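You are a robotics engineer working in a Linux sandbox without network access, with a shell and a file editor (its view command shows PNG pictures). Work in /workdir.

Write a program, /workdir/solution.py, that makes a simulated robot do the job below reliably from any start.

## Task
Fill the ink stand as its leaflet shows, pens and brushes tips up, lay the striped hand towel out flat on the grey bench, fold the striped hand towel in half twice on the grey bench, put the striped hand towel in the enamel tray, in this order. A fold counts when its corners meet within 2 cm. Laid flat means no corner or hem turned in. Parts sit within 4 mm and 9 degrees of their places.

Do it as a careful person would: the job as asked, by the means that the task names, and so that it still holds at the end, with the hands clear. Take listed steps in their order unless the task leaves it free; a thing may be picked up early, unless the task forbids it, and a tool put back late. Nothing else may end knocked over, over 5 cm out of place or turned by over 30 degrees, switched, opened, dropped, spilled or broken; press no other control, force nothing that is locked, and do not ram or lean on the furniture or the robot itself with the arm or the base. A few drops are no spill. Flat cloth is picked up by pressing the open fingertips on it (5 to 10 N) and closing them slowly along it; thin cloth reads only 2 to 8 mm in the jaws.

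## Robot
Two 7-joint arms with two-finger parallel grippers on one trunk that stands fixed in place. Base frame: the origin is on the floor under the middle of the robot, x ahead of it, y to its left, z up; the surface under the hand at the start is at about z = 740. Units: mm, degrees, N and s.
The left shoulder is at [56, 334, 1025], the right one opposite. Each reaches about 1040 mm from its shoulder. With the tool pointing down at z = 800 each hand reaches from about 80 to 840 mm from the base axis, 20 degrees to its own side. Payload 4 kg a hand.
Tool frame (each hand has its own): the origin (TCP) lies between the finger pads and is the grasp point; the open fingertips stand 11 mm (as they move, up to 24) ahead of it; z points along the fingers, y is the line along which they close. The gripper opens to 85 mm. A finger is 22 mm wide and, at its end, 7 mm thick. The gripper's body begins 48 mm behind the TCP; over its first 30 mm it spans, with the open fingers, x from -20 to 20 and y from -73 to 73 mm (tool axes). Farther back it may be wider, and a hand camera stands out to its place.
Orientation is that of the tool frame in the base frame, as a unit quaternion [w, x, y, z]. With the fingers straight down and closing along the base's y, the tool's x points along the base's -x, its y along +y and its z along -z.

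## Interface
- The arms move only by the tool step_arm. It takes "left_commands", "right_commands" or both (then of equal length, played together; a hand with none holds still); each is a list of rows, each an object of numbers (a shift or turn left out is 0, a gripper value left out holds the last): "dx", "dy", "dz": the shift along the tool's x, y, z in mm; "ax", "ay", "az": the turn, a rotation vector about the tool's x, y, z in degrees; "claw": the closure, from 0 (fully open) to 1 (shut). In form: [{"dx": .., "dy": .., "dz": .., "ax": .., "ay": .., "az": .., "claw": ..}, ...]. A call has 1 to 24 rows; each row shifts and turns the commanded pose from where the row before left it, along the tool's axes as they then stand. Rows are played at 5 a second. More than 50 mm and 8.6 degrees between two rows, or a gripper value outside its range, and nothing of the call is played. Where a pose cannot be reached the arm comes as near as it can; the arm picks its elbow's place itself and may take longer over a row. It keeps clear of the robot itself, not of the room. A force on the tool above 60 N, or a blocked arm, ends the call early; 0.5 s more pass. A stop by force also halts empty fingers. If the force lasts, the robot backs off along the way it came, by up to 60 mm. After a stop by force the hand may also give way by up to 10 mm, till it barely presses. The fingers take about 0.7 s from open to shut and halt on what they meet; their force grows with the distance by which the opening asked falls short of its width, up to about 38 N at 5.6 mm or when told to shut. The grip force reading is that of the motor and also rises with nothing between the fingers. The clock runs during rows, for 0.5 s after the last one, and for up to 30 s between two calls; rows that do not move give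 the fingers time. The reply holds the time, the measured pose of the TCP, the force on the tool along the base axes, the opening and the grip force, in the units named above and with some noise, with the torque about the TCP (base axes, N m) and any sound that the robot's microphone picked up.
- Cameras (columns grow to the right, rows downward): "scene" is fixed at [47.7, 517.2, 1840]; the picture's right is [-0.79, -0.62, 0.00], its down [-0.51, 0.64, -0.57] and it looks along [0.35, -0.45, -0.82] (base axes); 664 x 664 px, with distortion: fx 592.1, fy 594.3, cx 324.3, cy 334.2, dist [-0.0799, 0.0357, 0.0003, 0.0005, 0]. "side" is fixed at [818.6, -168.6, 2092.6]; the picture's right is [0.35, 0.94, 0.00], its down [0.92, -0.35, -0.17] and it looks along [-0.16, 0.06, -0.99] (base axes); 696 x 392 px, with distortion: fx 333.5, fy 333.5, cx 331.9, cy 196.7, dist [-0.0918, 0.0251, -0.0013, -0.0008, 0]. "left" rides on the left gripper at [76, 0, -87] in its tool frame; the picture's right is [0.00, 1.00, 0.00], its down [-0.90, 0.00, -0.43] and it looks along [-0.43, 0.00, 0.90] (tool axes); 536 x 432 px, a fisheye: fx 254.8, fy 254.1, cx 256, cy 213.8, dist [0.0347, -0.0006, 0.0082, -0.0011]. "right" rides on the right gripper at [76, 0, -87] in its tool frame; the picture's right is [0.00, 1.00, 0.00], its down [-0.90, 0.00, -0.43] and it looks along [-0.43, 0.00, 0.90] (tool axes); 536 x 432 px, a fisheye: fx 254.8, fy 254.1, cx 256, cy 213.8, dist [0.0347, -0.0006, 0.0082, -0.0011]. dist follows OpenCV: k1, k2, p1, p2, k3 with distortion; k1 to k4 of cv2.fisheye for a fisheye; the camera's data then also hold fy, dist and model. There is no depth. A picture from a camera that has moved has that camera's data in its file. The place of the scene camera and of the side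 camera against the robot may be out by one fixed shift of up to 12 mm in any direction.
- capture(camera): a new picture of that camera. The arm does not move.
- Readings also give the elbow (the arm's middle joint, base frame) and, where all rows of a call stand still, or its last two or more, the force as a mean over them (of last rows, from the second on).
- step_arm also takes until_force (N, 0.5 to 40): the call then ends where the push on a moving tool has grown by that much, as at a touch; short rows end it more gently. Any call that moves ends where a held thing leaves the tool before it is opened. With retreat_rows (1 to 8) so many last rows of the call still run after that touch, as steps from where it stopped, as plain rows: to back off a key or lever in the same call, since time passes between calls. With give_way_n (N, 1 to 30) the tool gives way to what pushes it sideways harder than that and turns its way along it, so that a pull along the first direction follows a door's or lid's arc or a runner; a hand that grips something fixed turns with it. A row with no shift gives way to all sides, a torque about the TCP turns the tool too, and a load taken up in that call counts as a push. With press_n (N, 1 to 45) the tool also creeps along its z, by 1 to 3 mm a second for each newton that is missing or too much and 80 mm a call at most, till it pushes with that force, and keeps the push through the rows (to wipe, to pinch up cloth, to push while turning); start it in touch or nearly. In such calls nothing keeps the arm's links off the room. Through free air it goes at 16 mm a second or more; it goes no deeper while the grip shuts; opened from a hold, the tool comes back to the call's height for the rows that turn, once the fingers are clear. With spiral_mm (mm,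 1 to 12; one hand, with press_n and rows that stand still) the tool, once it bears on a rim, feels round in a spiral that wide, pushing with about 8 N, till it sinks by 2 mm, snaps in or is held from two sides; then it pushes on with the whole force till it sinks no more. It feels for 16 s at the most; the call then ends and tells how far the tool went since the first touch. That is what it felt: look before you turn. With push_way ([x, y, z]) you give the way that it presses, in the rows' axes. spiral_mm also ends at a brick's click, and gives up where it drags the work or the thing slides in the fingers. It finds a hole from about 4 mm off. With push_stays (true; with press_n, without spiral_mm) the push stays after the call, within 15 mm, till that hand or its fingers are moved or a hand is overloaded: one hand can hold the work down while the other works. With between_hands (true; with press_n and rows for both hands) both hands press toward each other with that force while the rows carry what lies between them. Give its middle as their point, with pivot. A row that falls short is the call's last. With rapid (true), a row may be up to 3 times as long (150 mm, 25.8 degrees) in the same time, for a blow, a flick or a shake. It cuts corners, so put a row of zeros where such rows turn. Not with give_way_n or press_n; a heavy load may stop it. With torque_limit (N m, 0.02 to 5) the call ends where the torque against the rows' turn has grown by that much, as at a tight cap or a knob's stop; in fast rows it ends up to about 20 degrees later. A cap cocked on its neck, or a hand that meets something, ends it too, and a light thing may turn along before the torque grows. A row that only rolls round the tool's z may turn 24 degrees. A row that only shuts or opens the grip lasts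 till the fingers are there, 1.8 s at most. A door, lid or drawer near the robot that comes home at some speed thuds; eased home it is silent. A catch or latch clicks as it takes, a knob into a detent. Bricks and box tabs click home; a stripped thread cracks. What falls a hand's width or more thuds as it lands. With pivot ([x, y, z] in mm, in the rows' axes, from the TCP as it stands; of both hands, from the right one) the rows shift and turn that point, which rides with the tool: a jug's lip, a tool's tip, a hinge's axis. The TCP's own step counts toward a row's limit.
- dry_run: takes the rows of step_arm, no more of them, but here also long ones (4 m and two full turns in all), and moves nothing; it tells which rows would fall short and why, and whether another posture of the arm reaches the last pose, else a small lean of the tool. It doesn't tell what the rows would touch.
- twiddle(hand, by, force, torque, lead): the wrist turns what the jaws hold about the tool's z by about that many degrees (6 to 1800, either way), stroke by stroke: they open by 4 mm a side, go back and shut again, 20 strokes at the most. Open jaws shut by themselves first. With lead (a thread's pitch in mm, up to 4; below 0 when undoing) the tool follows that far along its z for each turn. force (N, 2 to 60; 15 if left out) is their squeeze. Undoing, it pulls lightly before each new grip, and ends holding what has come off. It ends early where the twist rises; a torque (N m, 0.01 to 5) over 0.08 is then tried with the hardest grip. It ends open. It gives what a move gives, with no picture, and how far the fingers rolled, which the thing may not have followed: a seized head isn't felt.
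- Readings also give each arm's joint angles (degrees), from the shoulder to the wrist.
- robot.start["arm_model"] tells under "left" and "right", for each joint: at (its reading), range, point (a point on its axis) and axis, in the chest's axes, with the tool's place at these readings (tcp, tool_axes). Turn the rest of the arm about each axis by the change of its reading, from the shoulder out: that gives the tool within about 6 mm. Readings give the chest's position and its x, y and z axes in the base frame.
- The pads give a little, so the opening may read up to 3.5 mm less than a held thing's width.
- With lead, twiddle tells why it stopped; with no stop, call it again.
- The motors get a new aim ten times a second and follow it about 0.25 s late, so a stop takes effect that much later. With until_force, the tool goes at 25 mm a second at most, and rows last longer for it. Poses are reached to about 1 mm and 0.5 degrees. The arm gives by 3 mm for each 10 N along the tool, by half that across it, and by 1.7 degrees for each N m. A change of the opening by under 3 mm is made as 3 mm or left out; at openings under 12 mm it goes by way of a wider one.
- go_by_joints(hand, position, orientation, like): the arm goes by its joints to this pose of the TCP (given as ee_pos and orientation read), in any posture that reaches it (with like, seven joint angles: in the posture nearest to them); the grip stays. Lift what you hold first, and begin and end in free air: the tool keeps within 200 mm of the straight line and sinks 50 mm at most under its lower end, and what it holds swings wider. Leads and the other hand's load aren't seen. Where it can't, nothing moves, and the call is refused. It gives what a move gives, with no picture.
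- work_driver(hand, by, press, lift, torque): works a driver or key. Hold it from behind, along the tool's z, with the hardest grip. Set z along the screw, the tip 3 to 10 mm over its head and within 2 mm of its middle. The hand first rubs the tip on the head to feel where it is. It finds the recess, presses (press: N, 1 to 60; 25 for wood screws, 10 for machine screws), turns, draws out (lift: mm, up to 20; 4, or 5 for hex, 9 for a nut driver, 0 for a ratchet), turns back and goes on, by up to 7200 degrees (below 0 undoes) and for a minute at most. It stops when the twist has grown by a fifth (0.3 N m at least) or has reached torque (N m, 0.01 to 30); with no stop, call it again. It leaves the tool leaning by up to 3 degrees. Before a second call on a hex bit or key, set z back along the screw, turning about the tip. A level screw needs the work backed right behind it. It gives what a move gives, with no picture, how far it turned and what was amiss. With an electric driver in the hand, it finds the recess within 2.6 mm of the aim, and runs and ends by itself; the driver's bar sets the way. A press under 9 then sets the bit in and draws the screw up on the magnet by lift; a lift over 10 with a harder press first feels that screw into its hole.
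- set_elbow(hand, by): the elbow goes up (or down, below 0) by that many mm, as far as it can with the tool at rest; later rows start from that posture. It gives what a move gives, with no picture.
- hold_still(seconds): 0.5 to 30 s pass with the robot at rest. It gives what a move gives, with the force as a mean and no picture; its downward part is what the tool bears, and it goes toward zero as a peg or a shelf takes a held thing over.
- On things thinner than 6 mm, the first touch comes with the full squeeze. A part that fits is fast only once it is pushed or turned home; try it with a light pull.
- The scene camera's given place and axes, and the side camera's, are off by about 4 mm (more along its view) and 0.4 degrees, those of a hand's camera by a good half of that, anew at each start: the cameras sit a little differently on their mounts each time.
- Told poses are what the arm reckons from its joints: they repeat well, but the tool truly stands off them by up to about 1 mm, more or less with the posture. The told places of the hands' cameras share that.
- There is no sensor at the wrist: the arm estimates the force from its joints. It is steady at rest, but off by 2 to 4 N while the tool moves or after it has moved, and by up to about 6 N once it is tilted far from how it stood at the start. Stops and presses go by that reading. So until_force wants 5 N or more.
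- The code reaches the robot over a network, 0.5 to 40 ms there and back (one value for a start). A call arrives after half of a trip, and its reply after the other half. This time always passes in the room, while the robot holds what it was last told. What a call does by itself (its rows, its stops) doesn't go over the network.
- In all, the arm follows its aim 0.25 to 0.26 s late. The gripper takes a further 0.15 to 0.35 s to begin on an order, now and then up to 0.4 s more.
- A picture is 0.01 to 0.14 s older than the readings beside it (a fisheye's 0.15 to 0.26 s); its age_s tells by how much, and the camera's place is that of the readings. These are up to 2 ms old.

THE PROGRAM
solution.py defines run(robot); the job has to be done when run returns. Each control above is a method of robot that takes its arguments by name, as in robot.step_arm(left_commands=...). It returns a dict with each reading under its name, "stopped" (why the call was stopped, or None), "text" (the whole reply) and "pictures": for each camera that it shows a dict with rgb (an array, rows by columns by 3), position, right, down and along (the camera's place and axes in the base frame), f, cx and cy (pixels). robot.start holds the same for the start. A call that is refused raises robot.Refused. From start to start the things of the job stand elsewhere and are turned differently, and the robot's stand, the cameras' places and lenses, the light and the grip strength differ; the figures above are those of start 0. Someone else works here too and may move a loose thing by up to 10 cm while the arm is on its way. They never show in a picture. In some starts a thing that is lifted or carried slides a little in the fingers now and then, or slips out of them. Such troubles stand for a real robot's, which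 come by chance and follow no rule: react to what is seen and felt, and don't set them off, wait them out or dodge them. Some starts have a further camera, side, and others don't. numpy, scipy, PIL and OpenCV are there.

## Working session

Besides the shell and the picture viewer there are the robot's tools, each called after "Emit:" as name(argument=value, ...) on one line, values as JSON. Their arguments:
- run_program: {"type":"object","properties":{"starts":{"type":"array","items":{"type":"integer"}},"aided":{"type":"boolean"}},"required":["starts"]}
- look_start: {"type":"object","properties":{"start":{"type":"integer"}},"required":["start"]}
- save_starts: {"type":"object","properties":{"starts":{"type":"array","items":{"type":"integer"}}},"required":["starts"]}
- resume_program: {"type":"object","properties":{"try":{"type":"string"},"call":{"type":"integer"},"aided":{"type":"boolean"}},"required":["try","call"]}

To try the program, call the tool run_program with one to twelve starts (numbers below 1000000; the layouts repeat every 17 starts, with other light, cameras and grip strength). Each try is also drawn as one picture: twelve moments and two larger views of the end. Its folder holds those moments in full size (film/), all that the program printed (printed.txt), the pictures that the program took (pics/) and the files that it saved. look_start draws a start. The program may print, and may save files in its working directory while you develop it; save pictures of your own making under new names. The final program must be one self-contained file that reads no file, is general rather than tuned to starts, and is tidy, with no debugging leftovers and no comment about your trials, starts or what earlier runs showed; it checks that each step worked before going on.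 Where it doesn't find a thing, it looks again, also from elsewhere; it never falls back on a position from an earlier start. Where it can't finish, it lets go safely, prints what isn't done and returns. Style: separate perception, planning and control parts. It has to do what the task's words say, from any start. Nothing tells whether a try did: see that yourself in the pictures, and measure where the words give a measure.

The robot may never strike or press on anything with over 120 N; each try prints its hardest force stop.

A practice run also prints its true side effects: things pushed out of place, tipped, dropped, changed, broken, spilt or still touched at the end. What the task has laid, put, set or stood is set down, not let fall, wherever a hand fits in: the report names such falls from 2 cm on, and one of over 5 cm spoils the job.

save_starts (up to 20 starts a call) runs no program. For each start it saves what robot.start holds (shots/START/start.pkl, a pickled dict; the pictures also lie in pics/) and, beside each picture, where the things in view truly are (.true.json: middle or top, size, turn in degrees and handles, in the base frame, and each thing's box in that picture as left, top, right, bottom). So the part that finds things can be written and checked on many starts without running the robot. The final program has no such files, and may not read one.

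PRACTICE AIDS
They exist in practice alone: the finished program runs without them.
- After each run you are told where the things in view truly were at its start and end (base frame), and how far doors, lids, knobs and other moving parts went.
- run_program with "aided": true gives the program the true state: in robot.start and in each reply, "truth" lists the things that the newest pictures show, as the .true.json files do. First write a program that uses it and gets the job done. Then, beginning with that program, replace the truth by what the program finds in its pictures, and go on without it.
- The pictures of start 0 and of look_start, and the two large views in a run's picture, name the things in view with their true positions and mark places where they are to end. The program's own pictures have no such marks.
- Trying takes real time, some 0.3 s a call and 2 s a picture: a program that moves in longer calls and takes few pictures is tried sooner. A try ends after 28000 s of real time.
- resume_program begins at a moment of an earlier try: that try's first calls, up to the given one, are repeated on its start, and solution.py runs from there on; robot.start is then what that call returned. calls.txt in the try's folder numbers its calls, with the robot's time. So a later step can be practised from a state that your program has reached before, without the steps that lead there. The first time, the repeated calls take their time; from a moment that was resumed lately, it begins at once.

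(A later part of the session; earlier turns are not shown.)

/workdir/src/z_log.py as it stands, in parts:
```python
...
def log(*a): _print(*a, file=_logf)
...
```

```bash
cd /workdir && cat > tw.sh <<'EOF'
#!/bin/bash
# compact towel summary
grep -a '^\* #\|^\* [A-Z]\|^\* again' runs/$1/log.txt | grep -av 'shaken\|open None' | sed -e 's/^\* //' -e 's/ | open \([0-9.]*\) top \([0-9]*\)/ o\1 T\2/' -e 's/inspect \(.\)[a-z]* area [0-9.]*/in\1/' -e "s/[{}'()]//g" -e 's/, None//g' -e 's/  */ /g' -e 's/\[ /[/g' -e 's/FALSE/X/g' -e 's/ [CS]0\.4[0-9] h[0-9]* f[0-9]* [cX][0-9:]*//g' -e 's/\(took.*\) o[0-9.]* T.*/\1/' -e 's/\(stretched [0-9]*\).*/\1/' -e 's/\(trail .\)[a-z]* area [0-9.]*/\1/' -e 's/\(trail.*\) o[0-9.]* T.*/\1/' -e 's/\(open \[.*\) o[0-9.]* T.*/\1/' -e 's/\(fold plan.*\) meet.*/\1/' | cut -c1-${W:-170}
EOF
chmod +x tw.sh; for s in 53 55 56 57; do echo == $s; ./tw.sh 049_start$s; done
```

```text
== 53
STAND DONE t457
#330 t474 inr S0.94 h0 f58 c0:2 o0.19 T65 z [2 1 34 1]
#336 t485 took right: 3.6, 58.0, 1.0 r->c0:25
#347 t510 inl C0.74 h3 f18 c2:2 o0.26 T105 z [46 5 1 7]
#353 t529 took left: 0.0, 18.0, 1.0 l->c2:37
#361 t540 inl C0.70 h0 f18 c2:3 o0.27 T106 z [46 1 1 6]
#366 t553 took left: 0.0, 18.0, 1.0 l->c2:45
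#374 t564 inl C0.76 h0 f22 c2:3 o0.27 T103 z [46 1 1 4]
#379 t577 took left: 1.7 l->c2:10
#382 t584 stretched 337
#387 t594 trail l False [19, 35, 52]
#397 t610 inl o0.28 T71 z [24 1 1 12]
#402 t627 took left: 2.0 l->c2:66
#405 t634 stretched 278
#410 t643 trail l False [23, 34, 65]
#424 t668 inr C0.94 h3 f78 c2:3 o0.39 T58 z [1 1 5 13]
#429 t681 took right: 2.5, 78.0, 1.0 r->c2:21
#439 t703 inl S0.94 h8 f40 X o0.53 T78 z [1 8 47 7]
#444 t715 took left: 3.1, 40.0, -1.0 l->c0:17
#447 t722 stretched 413
#458 t742 inl C0.93 h5 f78 c1:5 o0.53 T48 z [1 8 27 1]
#464 t761 took left: 2.5 l->c3:9
#467 t767 stretched 329
#472 t777 trail l True [141, 144, 149]
#474 t778 trail r True [232, 214, 167]
#477 t783 released x [181 185 -13 -9] o0.75 T9 z [1 1 -62 -53]
#484 t793 inr S0.99 h0 f78 c0:2 C0.97 h5 f78 c1:2 C0.52 h3 f78 c2:10 o0.76 T9 z [1 1 -62 -53]
#484 t793 open [254.5 -102.4] 0.8 ++ +- 2.6 diag 19
#490 t805 slid diag 13 x [283 291 35 35] o0.99 T12 z [1 1 4 1]
#497 t814 inr S0.97 h0 f78 c0:2 C0.97 h0 f78 c1:2 C0.96 h3 f78 c2:3 S0.59 h11 f78 c3:6 o0.99 T12 z [1 1 4 1]
#497 t814 open [359.1 -105.2] 1.3 ++ +- -+ -- 1.7 diag 13
#503 t826 slid diag -1 x [279 295 39 32] o1.0 T13 z [1 1 4 1]
#510 t836 inr S0.98 h0 f78 c0:2 C0.96 h3 f78 c1:2 C0.95 h5 f78 c2:3 S0.53 h11 f64 c3:8 o1.0 T13 z [1 1 4 1]
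#510 t836 open [360.7 -105. ] 1.4 ++ +- -+ -- -1.1 diag -1
#510 t836 fold plan [0.0, 0.0] 40.0 [381. -104.] 0.0 24.1
#518 t862 took left: 2.5, right: 2.5 l->c3:159 r->c1:160
#521 t874 fold laid 40.0 meet [255 256 5 6 259 252] x [20 24 30 25] o0.5 T27 z [2 4 9 9]
#527 t885 fold seen area 0.50 [308.9 -98.6] -0.5 259.2 178.5 97.1 meet [255 256 4 6 259 252] y [-230 -227 29 25] x [20 23 30 25] o0.51 T9 z [2 4 9 9]
#527 t885 fold plan [7.0, 7.0] 40.0 [332. -104.] 0.0 23.2
#535 t907 took left: 2.8, right: 3.1 l->c3:107 r->c1:184
#545 t925 took left: 3.1, right: 4.5 l->c1:96 r->c1:183
#554 t940 took left: 10.4 l->c1:98
#557 t950 fold laid 40.0 meet [29 13 150 117 137 130] x [-37 46 37 -9] o0.32 T35 z [-31 3 1 -35]
#563 t962 fold seen area 0.33 [269.2 -113. ] -3.0 220.8 173.0 77.5 meet [27 12 149 117 136 130] y [-123 -2 -12 -114] x [-37 44 36 -11] o0.34 T31 z [-31 3 1 -35]
again
#569 t967 inr S0.76 h23 f40 X C0.73 h12 f78 X S0.70 h15 f48 X C0.55 h3 f78 c1:4 o0.34 T31 z [-31 3 1 -35]
#574 t982 took right: 2.5, 78.0, 1.0 r->c1:76
LIMIT
== 55
STAND DONE t465
#318 t483 inr S0.94 h0 f76 c3:1 S0.75 h5 f28 c0:1 o0.28 T68 z [1 1 50 1]
#325 t504 took right: 2.5, 76.0, -1.0 r->c3:18
#334 t523 inl C0.97 h0 f72 c1:1 C0.55 h5 f22 X o0.46 T83 z [1 2 4 51]
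#340 t536 took left: 2.0, 22.0, -1.0 l->c2:59
#343 t543 stretched 345
#348 t553 trail l False [80, 92, 104]
#358 t569 inl S0.97 h0 f78 c0:3 C0.94 h0 f78 c1:3 o0.76 T47 z [1 1 33 27]
#363 t582 took left: 2.5, 78.0, -1.0 l->c1:20
#366 t588 stretched 394
#377 t607 inl S0.98 h0 f78 c0:1 o0.52 T49 z [1 1 1 27]
#387 t622 inr S0.98 h0 f46 c0:1 S0.83 h14 f78 X o0.45 T37 z [1 1 1 2]
#392 t634 took right: 2.5, 46.0, -1.0 r->c0:10
#401 t655 inl C0.81 h7 f78 c1:3 C0.54 h0 f20 c2:7 o0.34 T79 z [60 1 1 20]
#406 t668 took left: 2.5, 78.0, -1.0 l->c1:20
#409 t674 stretched 333
#414 t684 trail l True [211, 196, 167]
#416 t685 trail r True [220, 214, 164]
#419 t690 released x [-20 -20 167 192] o0.78 T6 z [-54 -79 1 1]
#426 t700 inr C0.96 h2 f78 c2:3 S0.87 h8 f78 c3:2 o0.78 T6 z [-54 -79 1 1]
#426 t700 open [301.5 -89.8] 4.1 ++ +- -0.3 diag 16
#432 t713 slid diag 3 x [27 37 291 278] o1.0 T12 z [12 2 1 1]
#439 t723 inr C1.00 h0 f78 c2:3 S0.94 h5 f78 c0:4 C0.93 h0 f78 c1:4 S0.70 h14 f78 c3:4 o1.0 T12 z [12 2 1 1]
#439 t723 open [406.4 -99.7] -2.0 ++ +- -+ -- 0.3 diag 3
#439 t723 fold plan [0.0, 0.0] 40.0 [431. -98.8] 0.0 24.1
#447 t744 took left: 2.5, right: 2.5 l->c1:159 r->c3:157
#450 t756 fold laid 40.0 meet [252 255 10 7 258 249] x [21 22 22 25] o0.51 T26 z [11 1 1 3]
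#456 t766 fold seen area 0.51 [358.5 -96.3] 0.3 262.9 180.0 97.4 meet [253 255 10 6 258 250] y [30 27 -228 -223] x [22 22 22 25] o0.53 T11 z [11 1 1 3]
#456 t766 fold plan [7.0, 7.0] 40.0 [382. -98.8] 0.0 23.2
#464 t786 took left: 2.8, right: 3.5 l->c1:109 r->c3:183
#474 t807 took left: 2.8, right: 4.8 l->c3:98 r->c3:175
#483 t822 took left: 11.2 l->c3:90
#486 t832 fold laid 40.0 meet [19 21 127 150 139 137] x [27 -26 -39 46] o0.29 T34 z [1 -22 -8 3]
#492 t844 fold seen area 0.30 [320. -105.3] 0.0 190.0 173.0 82.8 meet [20 22 127 150 139 137] y [-16 -130 -139 -15] x [26 -25 -39 46] o0.32 T35 z [1 -23 -8 3]
again
#498 t849 inr S0.97 h11 f78 X S0.85 h0 f78 c0:3 C0.52 h23 f78 X o0.32 T35 z [1 -23 -8 3]
#505 t870 took right: 6.5, 78.0, 1.0 r->c3:60
#518 t897 inr C0.98 h16 f78 X C0.50 h17 f78 X o0.41 T48 z [19 2 1 12]
#524 t915 took right: 2.5 r->c3:40
#533 t936 inl C0.89 h11 f78 X C0.87 h10 f78 X o0.33 T73 z [17 1 6 6]
#539 t955 took left: 3.5, 78.0, 1.0 l->c1:10
#542 t962 stretched 298
#547 t972 trail l False [9, 12, 28]
#557 t988 inl S0.93 h3 f78 c0:2 o0.5 T48 z [10 7 2 1]
LIMIT
== 56
STAND DONE t487
#352 t506 inr S0.56 h8 f38 c3:3 S0.56 h0 f24 c0:4 o0.28 T69 z [2 1 68 1]
#358 t521 took right: 1.7, 38.0, -1.0 r->c3:32
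#367 t541 inl C0.84 h0 f78 c1:2 C0.50 h13 f78 X o0.43 T76 z [1 1 1 33]
#372 t557 took left: 2.9, 78.0, 1.0 l->c1:21
#375 t564 stretched 389
#386 t584 inl C0.99 h0 f78 c2:1 S0.98 h8 f78 c0:1 C0.66 h0 f76 X o0.54 T48 z [1 4 1 4]
#391 t602 took left: 2.4, 78.0, -1.0 l->c2:19
#394 t608 stretched 316
#399 t618 trail l True [140, 141, 143]
#401 t619 trail r True [145, 145, 144]
#404 t624 released x [161 162 -13 3] o0.77 T19 z [1 8 -10 13]
#411 t635 inr C0.98 h3 f78 c1:4 S0.97 h0 f78 c0:3 o0.66 T8 z [1 8 -93 -86]
#418 t659 took left: 2.4, 78.0, -1.0, right: 2.4, 78.0, -1.0 l->c1:18 r->c0:20
#421 t665 stretched 334
#426 t675 trail l True [139, 139, 140]
#428 t676 trail r True [141, 142, 141]
#431 t682 released x [-16 -17 160 150] o0.67 T7 z [-97 -94 1 1]
#438 t692 inr C0.99 h5 f78 c2:2 S0.88 h11 f78 c3:2 o0.66 T7 z [-97 -94 1 1]
#444 t710 took right: 2.4, 78.0, 1.0 r->c2:22
#454 t736 inl S0.98 h0 f78 X o0.5 T78 z [1 1 48 1]
#460 t752 took left: 6.0, 78.0, -1.0 l->c0:14
#463 t759 stretched 381
#474 t779 inl S0.98 h0 f78 c3:2 C0.84 h3 f78 c1:2 o0.51 T49 z [1 11 24 1]
#479 t792 took left: 1.9 l->c3:16
#482 t798 stretched 326
#487 t809 trail l True [171, 169, 164]
#489 t810 trail r True [159, 165, -285]
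#492 t815 released x [196 181 -6 -1] o0.8 T12 z [12 1 -65 -43]
#499 t826 inr C0.93 h3 f78 c1:2 S0.82 h8 f78 c0:6 o0.8 T12 z [12 1 -65 -43]
#499 t826 open [254.4 -116.7] -2.4 ++ +- 0.4 diag -16
#508 t840 inr C0.94 h0 f78 c1:3 S0.87 h7 f78 c0:5 S0.86 h5 f78 c3:3 C0.58 h3 f78 c2:13 o0.8 T12 z [12 1 -65 -43]
#508 t840 open [257.3 -179.2] -3.1 1.8 diag -16
#518 t856 inr C0.94 h5 f78 c1:3 S0.89 h8 f78 c0:6 S0.83 h8 f78 c3:4 C0.60 h3 f78 c2:12 o0.8 T12 z [12 1 -65 -43]
#518 t856 open [256.3 -115.8] -3.1 ++ +- 0.5 diag -16
#528 t873 inr C0.95 h0 f78 c1:3 S0.89 h7 f78 c0:6 S0.88 h5 f78 c3:3 C0.62 h8 f78 c2:13 o0.8 T12 z [12 1 -65 -43]
#528 t873 open [257.4 -181.8] -3.1 1.7 diag -16
#534 t888 took right: 2.4, 78.0, 1.0 r->c0:98
#546 t916 inl o0.3 T78 z [7 18 1 1]
#551 t932 took left: 2.9 l->c2:16
#554 t939 stretched 332
#559 t949 trail l False [4, 7, 32]
#569 t966 inl S0.98 h0 f78 c3:2 o0.53 T48 z [23 3 3 4]
#579 t981 inr S0.97 h3 f78 c3:4 o0.45 T37 z [20 3 1 3]
#584 t998 took right: 2.4, 78.0, 1.0 r->c3:19
LIMIT
== 57
STAND DONE t568
#378 t587 inr S0.83 h10 f50 c0:14 o0.24 T56 z [1 1 1 3]
#385 t612 took right: 3.2, 50.0, 1.0 r->c0:15
#394 t633 inl S0.98 h13 f78 X o0.35 T85 z [71 1 2 6]
#399 t645 took left: 2.4 l->c2:40
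#402 t652 stretched 368
#413 t673 inl C0.92 h8 f78 c2:7 C0.86 h5 f78 c1:5 S0.77 h0 f78 c3:5 S0.76 h40 f78 c3:16 o0.56 T57 z [46 1 6 6]
#419 t690 took left: 2.4, 78.0, 1.0 l->c1:17
#422 t696 stretched 319
#427 t706 trail l True [161, 155, 152]
#429 t707 trail r True [110, 140, 148]
#432 t712 released x [-45 10 187 118] o0.77 T29 z [1 -61 5 1]
#441 t731 inr C0.95 h2 f78 c2:3 S0.51 h5 f52 X o0.77 T29 z [1 -61 5 1]
#441 t731 open [247.4 -85.2] -2.9 3.3 diag 70
#447 t743 slid diag 49 x [18 61 313 238] o0.97 T12 z [7 1 4 1]
#456 t756 inr S0.94 h8 f78 c0:4 C0.88 h3 f78 c1:3 o0.97 T12 z [7 1 4 1]
#456 t756 open [361.1 -86.8] -7.4 -+ -- 1.7 diag 49
#462 t772 swept o0.97 T12 z [7 1 4 1]
#469 t781 inr C0.95 h3 f78 c2:2 C0.81 h3 f78 c1:3 S0.50 h13 f78 c0:4 o0.97 T12 z [7 1 4 1]
#469 t781 open [362.2 -84.1] -6.7 ++ -+ -- 1.3 diag 49
#477 t800 swept o0.98 T10 z [6 1 4 1]
#484 t811 inr C0.94 h3 f78 c2:1 C0.91 h0 f78 c1:3 S0.87 h8 f78 c0:3 o0.98 T10 z [6 1 4 1]
#484 t811 open [370.1 -91.1] -4.8 ++ -+ -- -1.1 diag 32
#490 t824 slid diag 45 x [34 64 318 258] o0.98 T10 z [6 1 3 1]
#497 t832 inr C0.97 h0 f78 c2:1 S0.89 h5 f78 c0:4 C0.89 h0 f78 c1:3 o0.98 T10 z [6 1 3 1]
#497 t832 open [371.5 -91.4] -4.7 ++ -+ -- 1.1 diag 45
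#505 t854 took left: 2.4, 78.0, 1.0, right: 2.0, 78.0, 1.0 l->c1:18 r->c0:6
#508 t860 stretched 340
#513 t869 trail l True [162, 163, 165]
#515 t870 trail r True [161, 166, 164]
#518 t875 released x [0 -2 182 175] o0.78 T10 z [-55 -66 4 1]
#525 t887 inr C0.67 h0 f78 c2:0 o0.78 T10 z [-55 -66 4 1]
#525 t887 open [257.3 -72.3] 2.1 0.7 diag 39
#531 t899 slid diag 44 x [33 60 313 259] o0.99 T11 z [1 1 3 1]
#541 t914 inr S0.91 h5 f78 c0:2 C0.87 h2 f78 c1:3 C0.63 h11 f78 c2:1 o0.99 T11 z [1 1 3 1]
#541 t914 open [368.7 -83. ] -4.1 ++ -+ -- -0.4 diag 44
#547 t929 swept o1.0 T9 z [1 1 3 1]
#554 t939 inr C0.94 h2 f78 c2:2 C0.87 h3 f78 c1:4 S0.86 h10 f78 c0:2 o1.0 T9 z [1 1 3 1]
#554 t939 open [375. -85.5] -2.7 ++ -+ -- 0.1 diag 40
#562 t966 took left: 2.4, 78.0, -1.0, right: 2.0, 78.0, -1.0 l->c2:20 r->c3:34
#565 t972 stretched 294
#570 t981 trail l True [142, 145, 146]
#572 t982 trail r True [145, 143, 142]
#575 t988 released x [152 159 -5 -24] o0.66 T15 z [15 3 -95 -81]
#582 t999 inr C0.93 h0 f78 c1:3 o0.65 T15 z [15 3 -95 -82]
LIMIT
```

```bash
cd /workdir && for s in 59 60 61 64 65 80; do echo == $s; W=140 ./tw.sh 049_start$s; done
```

```text
== 59
STAND DONE t431
#279 t448 inr S0.97 h0 f54 c0:1 o0.24 T52 z [2 1 29 1]
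#285 t468 took right: 2.5, 54.0, 1.0 r->c0:20
#294 t490 inl C0.91 h0 f78 c1:4 o0.38 T79 z [45 1 3 3]
#301 t511 took left: 2.5, 78.0, 1.0 l->c1:10
#304 t517 stretched 336
#309 t528 trail l True [172, 169, 164]
#311 t529 trail r True [225, 195, 163]
#314 t534 released x [-6 -3 200 177] o0.79 T8 z [-67 -45 1 7]
#321 t543 inr C0.98 h3 f78 c2:3 S0.87 h8 f78 c3:4 S0.53 h13 f78 c0:10 o0.8 T8 z [-67 -45 1 7]
#321 t543 open [356.4 -101. ] -3.4 ++ +- 0.6 diag 0
#327 t557 slid diag 7 x [28 26 281 278] o0.99 T7 z [2 1 1 7]
#334 t566 inr C0.99 h0 f78 c2:2 S0.93 h5 f78 c3:5 S0.88 h3 f78 c0:4 C0.86 h2 f78 c1:3 o0.99 T7 z [2 1 1 7]
#334 t566 open [449. -107.6] 0.2 ++ +- -+ -- 0.7 diag 7
#340 t578 slid diag 0 x [28 23 280 279] o1.0 T8 z [3 1 1 8]
#347 t587 inr C0.97 h2 f78 c2:2 S0.94 h8 f78 c3:6 S0.86 h3 f78 c0:4 C0.85 h2 f78 c1:3 o1.0 T8 z [3 1 1 8]
#347 t587 open [448.1 -106.1] 0.2 ++ +- -+ -- -0.6 diag 0
#347 t587 fold plan [0.0, 0.0] 40.0 [479. -105.1] 0.0 24.1
#353 t604 took left: 2.5, right: 2.5 l->c0:160 r->c3:159
#356 t616 fold laid 40.0 meet [254 257 5 6 259 252] x [26 22 21 24] o0.5 T26 z [5 2 2 4]
#362 t628 fold seen area 0.50 [405. -105.6] -0.3 261.4 180.9 96.8 meet [254 257 4 6 259 252] y [24 22 -235 -230] x [26 22 21 24] o0.51 T9 z 
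#362 t628 fold plan [7.0, 7.0] 40.0 [430. -105.1] 0.0 23.2
#370 t649 took left: 3.2, right: 5.1 l->c3:107 r->c3:183
#379 t671 took left: 3.6 l->c3:92
#388 t687 took left: 4.8 l->c3:93
#391 t698 fold laid 40.0 meet [9 2 22 23 24 22] x [47 25 23 45] o0.26 T36 z [1 1 2 10]
#397 t709 fold seen area 0.28 [386.4 -105.2] -3.6 184.6 148.0 92.0 meet [8 2 22 23 24 21] y [-12 -17 -18 -14] x [46 24 22 44] o0.28 T25 z [1
again
#403 t714 inr S0.97 h10 f78 X C0.78 h17 f78 X C0.72 h8 f78 X C0.54 h0 f78 c2:2 o0.28 T25 z [1 1 2 9]
#409 t728 took right: 2.5, 78.0, 1.0 r->c3:75
#419 t752 inl C0.75 h13 f44 c1:18 C0.62 h15 f76 X o0.38 T83 z [1 1 1 11]
#425 t763 took left: 10.1, 44.0, 1.0 l->c1:4
#428 t770 stretched 387
#439 t789 inl C1.00 h0 f78 c2:4 C0.97 h2 f78 X S0.72 h0 f62 c0:7 o0.49 T50 z [3 3 1 1]
#445 t807 took left: 2.5, 78.0, 1.0 l->c2:8
#448 t814 stretched 359
#453 t824 trail l False [32, 120, 77]
#463 t841 inl S0.79 h3 f78 c0:7 C0.75 h3 f62 c2:3 C0.65 h5 f30 X C0.63 h12 f60 X o0.33 T49 z [5 3 1 1]
#469 t859 took left: 2.5, 62.0, 1.0 l->c2:18
#472 t865 stretched 352
#477 t875 trail l False [36, 107, 63]
#487 t892 inl C0.84 h10 f54 X S0.80 h5 f78 c0:6 C0.74 h10 f26 X o0.3 T50 z [4 3 1 3]
#492 t903 took left: 0.0, 54.0, 1.0 l->c1:12
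#504 t920 inr S0.95 h10 f66 c3:5 S0.82 h5 f40 c0:4 C0.77 h15 f62 c2:17 C0.50 h10 f16 X o0.3 T41 z [4 2 1 9]
#510 t936 took left: 2.5, 62.0, 1.0, right: 0.0, 66.0, -1.0 l->c2:11 r->c3:39
#521 t951 inr S0.98 h3 f72 c3:1 S0.83 h5 f34 c0:4 C0.73 h10 f20 X C0.69 h13 f48 X C0.57 h11 f48 c2:19 o0.3 T41 z [4 3 1 4]
#526 t961 took right: 2.5, 34.0, 1.0 r->c0:14
#535 t982 inl C0.97 h13 f50 X C0.71 h13 f40 c2:4 o0.33 T77 z [77 6 1 1]
#542 t997 took left: 2.9, 50.0, 1.0 l->c1:43
LIMIT
== 60
STAND DONE t576
#408 t593 inr S0.96 h3 f46 c0:1 S0.59 h8 f26 c3:4 o0.25 T62 z [3 1 31 3]
#414 t609 took right: 2.4, 46.0, 1.0 r->c0:13
#423 t629 inl C0.98 h0 f78 c2:2 o0.45 T77 z [58 1 5 2]
#428 t641 took left: 2.4, 78.0, -1.0 l->c2:22
#431 t647 stretched 425
#442 t666 inl S0.88 h0 f78 c3:3 C0.85 h5 f48 c2:2 C0.62 h2 f78 c1:3 o0.44 T48 z [35 15 1 4]
#447 t683 took left: 2.4, 78.0, 1.0 l->c1:23
#450 t690 stretched 326
#455 t700 trail l True [159, 161, 164]
#457 t702 trail r True [173, 168, 167]
#460 t707 released x [-49 -10 182 198] o0.91 T13 z [8 -63 2 8]
#468 t720 inr S0.86 h14 f78 c3:6 C0.83 h3 f78 c2:3 o0.91 T13 z [8 -63 2 8]
#468 t720 open [263. -179.4] 2.8 ++ +- 1.4 diag 49
#474 t735 slid diag 14 x [55 78 331 307] o1.0 T10 z [8 4 2 5]
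#483 t749 inr C0.91 h5 f78 c1:3 S0.82 h5 f78 c0:1 o1.0 T9 z [8 4 2 5]
#483 t749 open [392.6 -196.9] -3.6 -+ -- 1.3 diag 14
#490 t768 swept o1.0 T10 z [8 4 2 5]
#497 t778 inr C0.96 h0 f78 c2:2 C0.86 h0 f78 c1:3 S0.81 h3 f78 c0:1 S0.76 h10 f78 c3:7 o1.0 T10 z [8 4 2 5]
#497 t778 open [392. -194.8] -3.3 ++ +- -+ -- 1.3 diag 15
#503 t791 slid diag 3 x [54 75 330 306] o1.0 T10 z [8 5 2 6]
#512 t804 inr C0.95 h0 f78 c2:2 C0.86 h5 f78 c1:4 S0.83 h3 f78 c0:1 S0.80 h17 f78 c3:4 o1.0 T10 z [8 5 2 6]
#512 t804 open [389.5 -189.8] -3.6 ++ +- -+ -- -0.2 diag 3
#520 t832 took left: 2.4, 78.0, -1.0, right: 2.4, 78.0, -1.0 l->c2:21 r->c3:23
#523 t838 stretched 330
#528 t848 trail l True [150, 147, 147]
#530 t849 trail r True [150, 151, 149]
#533 t856 released x [154 174 -14 -10] o0.81 T12 z [9 1 -6 -15]
#540 t867 inr C0.89 h3 f78 c1:3 o0.81 T12 z [9 1 -6 -15]
#547 t887 took right: 2.4, 78.0, 1.0 r->c1:20
#557 t911 inl S0.93 h0 f60 c3:2 o0.49 T80 z [1 47 1 2]
#562 t921 took left: 2.9, 60.0, -1.0 l->c3:14
#565 t928 stretched 407
#576 t948 inl S0.89 h3 f78 c3:3 C0.88 h0 f48 c2:2 S0.80 h10 f78 c0:6 o0.49 T51 z [15 25 1 1]
#582 t965 took left: 2.4, 78.0, 1.0 l->c0:19
#585 t971 stretched 333
#590 t981 trail l True [150, 150, 152]
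#592 t982 trail r True [149, 153, -287]
#595 t987 released x [-10 -5 182 185] o0.76 T6 z [-64 -63 1 2]
#602 t998 inr S0.91 h3 f78 c3:3 C0.88 h5 f78 c2:3 o0.76 T6 z [-64 -63 1 2]
LIMIT
== 61
STAND DONE t638
#445 t656 inr S0.87 h5 f50 c0:2 S0.56 h23 f46 X o0.2 T56 z [2 1 2 7]
#452 t675 took right: 6.0, 50.0, 1.0 r->c3:24
#465 t703 inr C0.96 h3 f78 c1:3 C0.85 h2 f78 X S0.56 h15 f24 X o0.34 T50 z [8 3 1 6]
#473 t722 took left: 2.4, 78.0, -1.0, right: 3.2, 24.0, -1.0 l->c2:30 r->c3:8
#476 t728 stretched 247
#490 t757 inr C0.65 h3 f18 c1:4 C0.52 h13 f64 X o0.49 T56 z [1 9 1 1]
#498 t773 took right: 2.4, 18.0, -1.0 r->c1:25
#510 t802 inl S0.95 h21 f78 X o0.49 T88 z [9 88 3 1]
#516 t819 took left: 2.7 l->c3:10
#519 t826 stretched 427
#530 t845 inl C0.93 h5 f78 c2:3 o0.49 T59 z [2 59 1 1]
#540 t861 inr C0.91 h0 f68 c2:2 C0.76 h2 f44 X o0.47 T41 z [2 15 1 1]
#546 t881 took right: 2.4, 68.0, -1.0 r->c2:21
#555 t902 inl S0.98 h32 f36 X S0.71 h19 f36 c0:0 o0.3 T77 z [12 1 45 14]
#561 t916 took left: 10.9 l->c0:13
#564 t923 stretched 417
#575 t942 inl C0.79 h13 f78 c1:11 S0.71 h5 f54 c3:8 S0.59 h35 f58 c0:18 o0.38 T51 z [2 17 21 1]
#581 t962 took left: 2.7, 54.0, -1.0 l->c3:20
#584 t968 stretched 297
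#589 t978 trail l False [22, 19, 43]
#599 t994 inl C0.63 h18 f78 c1:6 o0.32 T50 z [10 16 27 13]
LIMIT
== 64
STAND DONE t565
#415 t585 inr S0.99 h0 f44 X C0.62 h0 f30 c1:4 S0.61 h35 f46 X o0.2 T77 z [7 1 3 3]
#422 t601 took right: 5.9, 44.0, -1.0 r->c3:7
#434 t626 inr C0.97 h2 f78 c1:3 S0.57 h28 f28 X o0.43 T38 z [1 1 1 10]
#440 t647 took right: 2.4, 78.0, -1.0 r->c1:19
#450 t670 inl S0.71 h10 f78 X S0.67 h8 f54 X o0.44 T79 z [1 45 1 4]
#455 t682 took left: 1.9, 54.0, -1.0 l->c0:31
#458 t689 stretched 334
#463 t699 trail l False [61, 76, 91]
#473 t717 inl C0.99 h0 f78 c2:3 S0.60 h3 f78 c3:8 o0.69 T49 z [3 20 1 5]
#478 t729 took left: 1.9, 78.0, -1.0 l->c3:11
#481 t736 stretched 426
#492 t756 inl C0.99 h0 f78 c2:3 S0.95 h5 f32 X S0.62 h5 f40 c3:14 o0.45 T50 z [1 22 1 1]
#502 t772 inr S0.95 h17 f30 X C0.94 h18 f38 X C0.93 h3 f34 c2:2 S0.69 h5 f42 c3:12 o0.37 T42 z [1 1 1 1]
#509 t791 took left: 2.7, 42.0, -1.0, right: 2.4, 34.0, -1.0 l->c3:2 r->c1:22
#512 t799 stretched 404
#525 t828 inr C0.99 h7 f78 c2:4 S0.86 h20 f70 X C0.59 h18 f28 c3:12 o0.48 T47 z [5 28 4 1]
#530 t840 took right: 2.4, 78.0, 1.0 r->c2:17
#539 t862 inl S0.93 h8 f78 X S0.92 h16 f78 X C0.67 h13 f40 c1:5 o0.37 T77 z [1 13 47 4]
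#545 t884 took left: 2.7, 78.0, -1.0 l->c0:9
#548 t890 stretched 345
#553 t900 trail l False [26, 34, 57]
#563 t917 inl C0.95 h0 f78 c1:2 S0.90 h8 f50 X S0.58 h15 f40 X o0.49 T47 z [5 4 26 7]
#569 t935 took left: 7.3, 50.0, 1.0 l->c3:18
#572 t941 stretched 337
#577 t950 trail l False [51, 69, 90]
#587 t967 inl C0.97 h0 f78 c1:4 S0.62 h7 f78 c0:10 o0.67 T48 z [11 4 27 15]
#592 t978 took left: 0.0, 78.0, 1.0 l->c0:8
#600 t988 inl C0.96 h0 f78 c1:3 S0.55 h0 f54 c0:9 S0.52 h0 f20 X o0.67 T48 z [6 4 27 16]
LIMIT
== 65
STAND DONE t520
#347 t538 inr S0.98 h2 f52 c0:3 o0.27 T61 z [1 1 52 1]
#352 t554 took right: 2.2, 52.0, 1.0 r->c0:33
#361 t575 inl C0.56 h10 f6 X o0.29 T90 z [33 3 38 1]
#366 t585 took left: 2.2, 6.0, 1.0 l->c1:16
#369 t592 stretched 345
#374 t602 trail l True [196, 181, 171]
#376 t603 trail r True [137, 140, 143]
#379 t608 released x [-12 -24 169 166] o0.72 T7 z [-78 -78 1 1]
#386 t619 inr C0.99 h5 f78 c2:6 S0.63 h5 f78 c3:3 S0.59 h8 f78 c0:7 o0.72 T7 z [-78 -77 1 1]
#386 t619 open [243.2 -95. ] -1.2 ++ +- 1.1 diag 4
#393 t635 slid diag 7 x [18 8 265 268] o1.0 T7 z [1 3 1 1]
#400 t644 inr C0.99 h0 f78 c2:7 C0.88 h0 f78 c1:6 S0.81 h0 f78 c0:4 S0.50 h6 f78 c3:7 o1.0 T7 z [1 3 1 1]
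#400 t644 open [341.8 -105.2] 0.1 ++ +- -+ -- 0.4 diag 7
#400 t644 fold plan [0.0, 0.0] 40.0 [383. -100.1] 0.0 24.1
#409 t671 took left: 2.2, right: 2.2 l->c1:160 r->c3:158
#412 t683 fold laid 40.0 meet [252 258 3 8 258 252] x [24 21 20 25] o0.5 T26 z [3 1 1 3]
#418 t695 fold seen area 0.50 [312.4 -96.6] -0.9 260.2 179.9 97.2 meet [252 258 2 7 258 252] y [30 30 -228 -222] x [24 22 21 25] o0.51 T8 z 
#418 t695 fold plan [7.0, 7.0] 40.0 [334. -100.1] 0.0 23.2
#426 t718 took left: 3.3, right: 3.3 l->c3:110 r->c3:183
#436 t736 took left: 3.7, right: 3.0 l->c1:96 r->c3:185
#446 t755 took left: 3.0, right: 4.4 l->c0:94 r->c3:184
#455 t769 took left: 11.1 l->c3:75
#458 t780 fold laid 40.0 meet [16 75 133 144 130 141] x [28 17 -52 43] o0.34 T33 z [1 1 3 1]
#464 t792 fold seen area 0.34 [271.4 -113.8] -0.5 226.3 172.4 79.5 meet [17 75 134 145 130 142] y [-9 -143 -113 -3] x [27 17 -52 43] o0.36 T
again
#470 t797 inr S0.95 h13 f78 X C0.73 h21 f46 X S0.58 h10 f44 X S0.50 h0 f78 c0:3 o0.36 T36 z [1 2 4 1]
#476 t810 took right: 11.8, 78.0, 1.0 r->c3:80
#486 t834 inl C0.99 h0 f78 c2:2 C0.90 h0 f78 X o0.44 T81 z [2 1 2 12]
#491 t846 took left: 2.2, 78.0, -1.0 l->c1:10
#494 t853 stretched 345
#499 t862 trail l False [58, 100, 81]
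#509 t881 inl S0.67 h0 f56 c0:2 C0.59 h12 f78 c2:16 o0.59 T51 z [1 1 4 3]
#515 t899 took left: 2.2, 78.0, -1.0 l->c2:12
#518 t906 stretched 355
#523 t915 trail l False [55, 85, 68]
#533 t932 inl C0.79 h12 f52 X o0.63 T51 z [1 1 1 1]
#538 t947 took left: 2.2, 52.0, -1.0 l->c2:24
#541 t954 stretched 361
#546 t963 trail l False [34, 65, 45]
#556 t982 inl S0.84 h0 f78 c0:4 C0.83 h21 f78 X C0.55 h36 f32 X o0.61 T53 z [1 1 1 1]
#561 t999 took left: 1.9 l->c2:22
LIMIT
== 80
STAND DONE t486
#324 t504 inr S0.84 h15 f36 X S0.78 h0 f40 X C0.61 h5 f78 X C0.57 h17 f42 c2:16 o0.23 T65 z [1 1 1 1]
#330 t516 took right: 2.8, 36.0, -1.0 r->c3:27
#341 t540 inl S0.98 h0 f62 c0:4 C0.51 h5 f28 c2:4 o0.35 T82 z [5 9 1 2]
#346 t553 took left: 2.0 l->c0:15
#349 t559 stretched 286
#354 t569 trail l False [23, 22, 80]
#364 t587 inl S0.79 h0 f76 c0:2 o0.39 T55 z [5 1 1 5]
#369 t599 took left: 1.5 l->c0:11
#372 t605 stretched 328
#377 t615 trail l False [20, 21, 58]
#387 t632 inl o0.41 T55 z [-1 1 1 6]
#397 t647 inr S0.62 h0 f44 c0:24 o0.43 T29 z [-49 1 1 6]
#402 t659 took right: 1.5 r->c1:8
#411 t679 inl S0.68 h10 f74 X o0.53 T64 z [2 59 3 1]
#416 t691 took left: 2.5, 74.0, 1.0 l->c0:47
#419 t698 stretched 306
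#424 t708 trail l True [162, 158, 163]
#426 t709 trail r True [151, 143, 132]
#429 t714 released x [-13 -29 187 82] o0.63 T15 z [-127 -24 6 1]
#436 t724 inr C0.94 h2 f78 c2:2 o0.64 T15 z [-126 -23 6 1]
#441 t737 took right: 2.5, 78.0, -1.0 r->c2:20
#452 t763 inl S0.94 h0 f78 c3:4 S0.92 h8 f78 X o0.51 T78 z [1 11 48 5]
#458 t782 took left: 2.5, 78.0, -1.0 l->c3:21
#461 t788 stretched 333
#466 t798 trail l True [200, 177, 166]
#468 t800 trail r True [189, 149, 147]
#471 t804 released x [169 107 -10 -19] o0.67 T15 z [1 4 -92 -78]
#478 t816 inr S0.97 h3 f78 c0:4 C0.83 h5 f78 c2:10 S0.72 h0 f78 c3:18 o0.67 T15 z [1 4 -92 -78]
#478 t816 open [289.5 -144.1] -1.3 1.5 diag 80
#484 t830 slid diag 95 x [266 208 4 10] o0.98 T13 z [1 3 1 1]
#491 t839 inr S0.96 h3 f78 c0:3 C0.88 h3 f78 c2:1 S0.73 h11 f78 c3:5 o0.98 T13 z [1 3 1 1]
#491 t839 open [386.4 -148.9] -0.9 ++ -+ -- 1.5 diag 95
#497 t852 swept o0.87 T24 z [1 2 12 1]
#505 t865 inr S0.83 h3 f78 c3:5 S0.79 h13 f78 c0:5 o0.87 T24 z [1 2 12 1]
#505 t865 open [428.6 -198.5] 1.4 -2.9 diag 37
#511 t880 slid diag 79 x [242 237 55 3] o0.89 T21 z [1 2 12 1]
#518 t890 inr S0.98 h3 f78 c0:4 S0.79 h8 f78 c3:6 o0.89 T21 z [1 2 12 1]
#518 t890 open [410. -175.5] 11.4 ++ -+ 0.5 diag 79
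#524 t903 slid diag 115 x [251 206 55 3] o0.85 T32 z [1 1 10 1]
#533 t916 inr S0.97 h3 f78 c0:3 S0.78 h8 f78 c3:5 o0.85 T32 z [1 1 10 1]
#533 t916 open [414.9 -167.8] 11.7 ++ -+ -0.2 diag 115
#541 t940 took left: 2.5, 78.0, -1.0, right: 0.0, 78.0, -1.0 l->c0:10 r->c1:77
#552 t956 inr S0.90 h10 f78 c0:6 S0.75 h8 f78 c3:5 o0.88 T28 z [1 1 5 1]
#552 t956 open [409. -161.] 9.0 ++ -+ 2.2 diag 100
#558 t969 slid diag 119 x [259 197 54 14] o0.85 T35 z [1 1 5 1]
#565 t979 inr S0.84 h13 f78 c0:4 S0.75 h5 f78 c3:5 o0.85 T35 z [1 1 5 1]
#565 t979 open [413.1 -161.9] 8.5 ++ -+ 0.8 diag 119
#571 t991 slid diag 121 x [258 194 54 13] o0.85 T35 z [1 1 5 1]
#578 t1001 inr S0.84 h10 f78 c0:4 S0.75 h8 f78 c3:7 o0.85 T35 z [1 1 5 1]
#578 t1001 open [413.4 -161.4] 8.4 ++ -+ 0.9 diag 121
LIMIT
```

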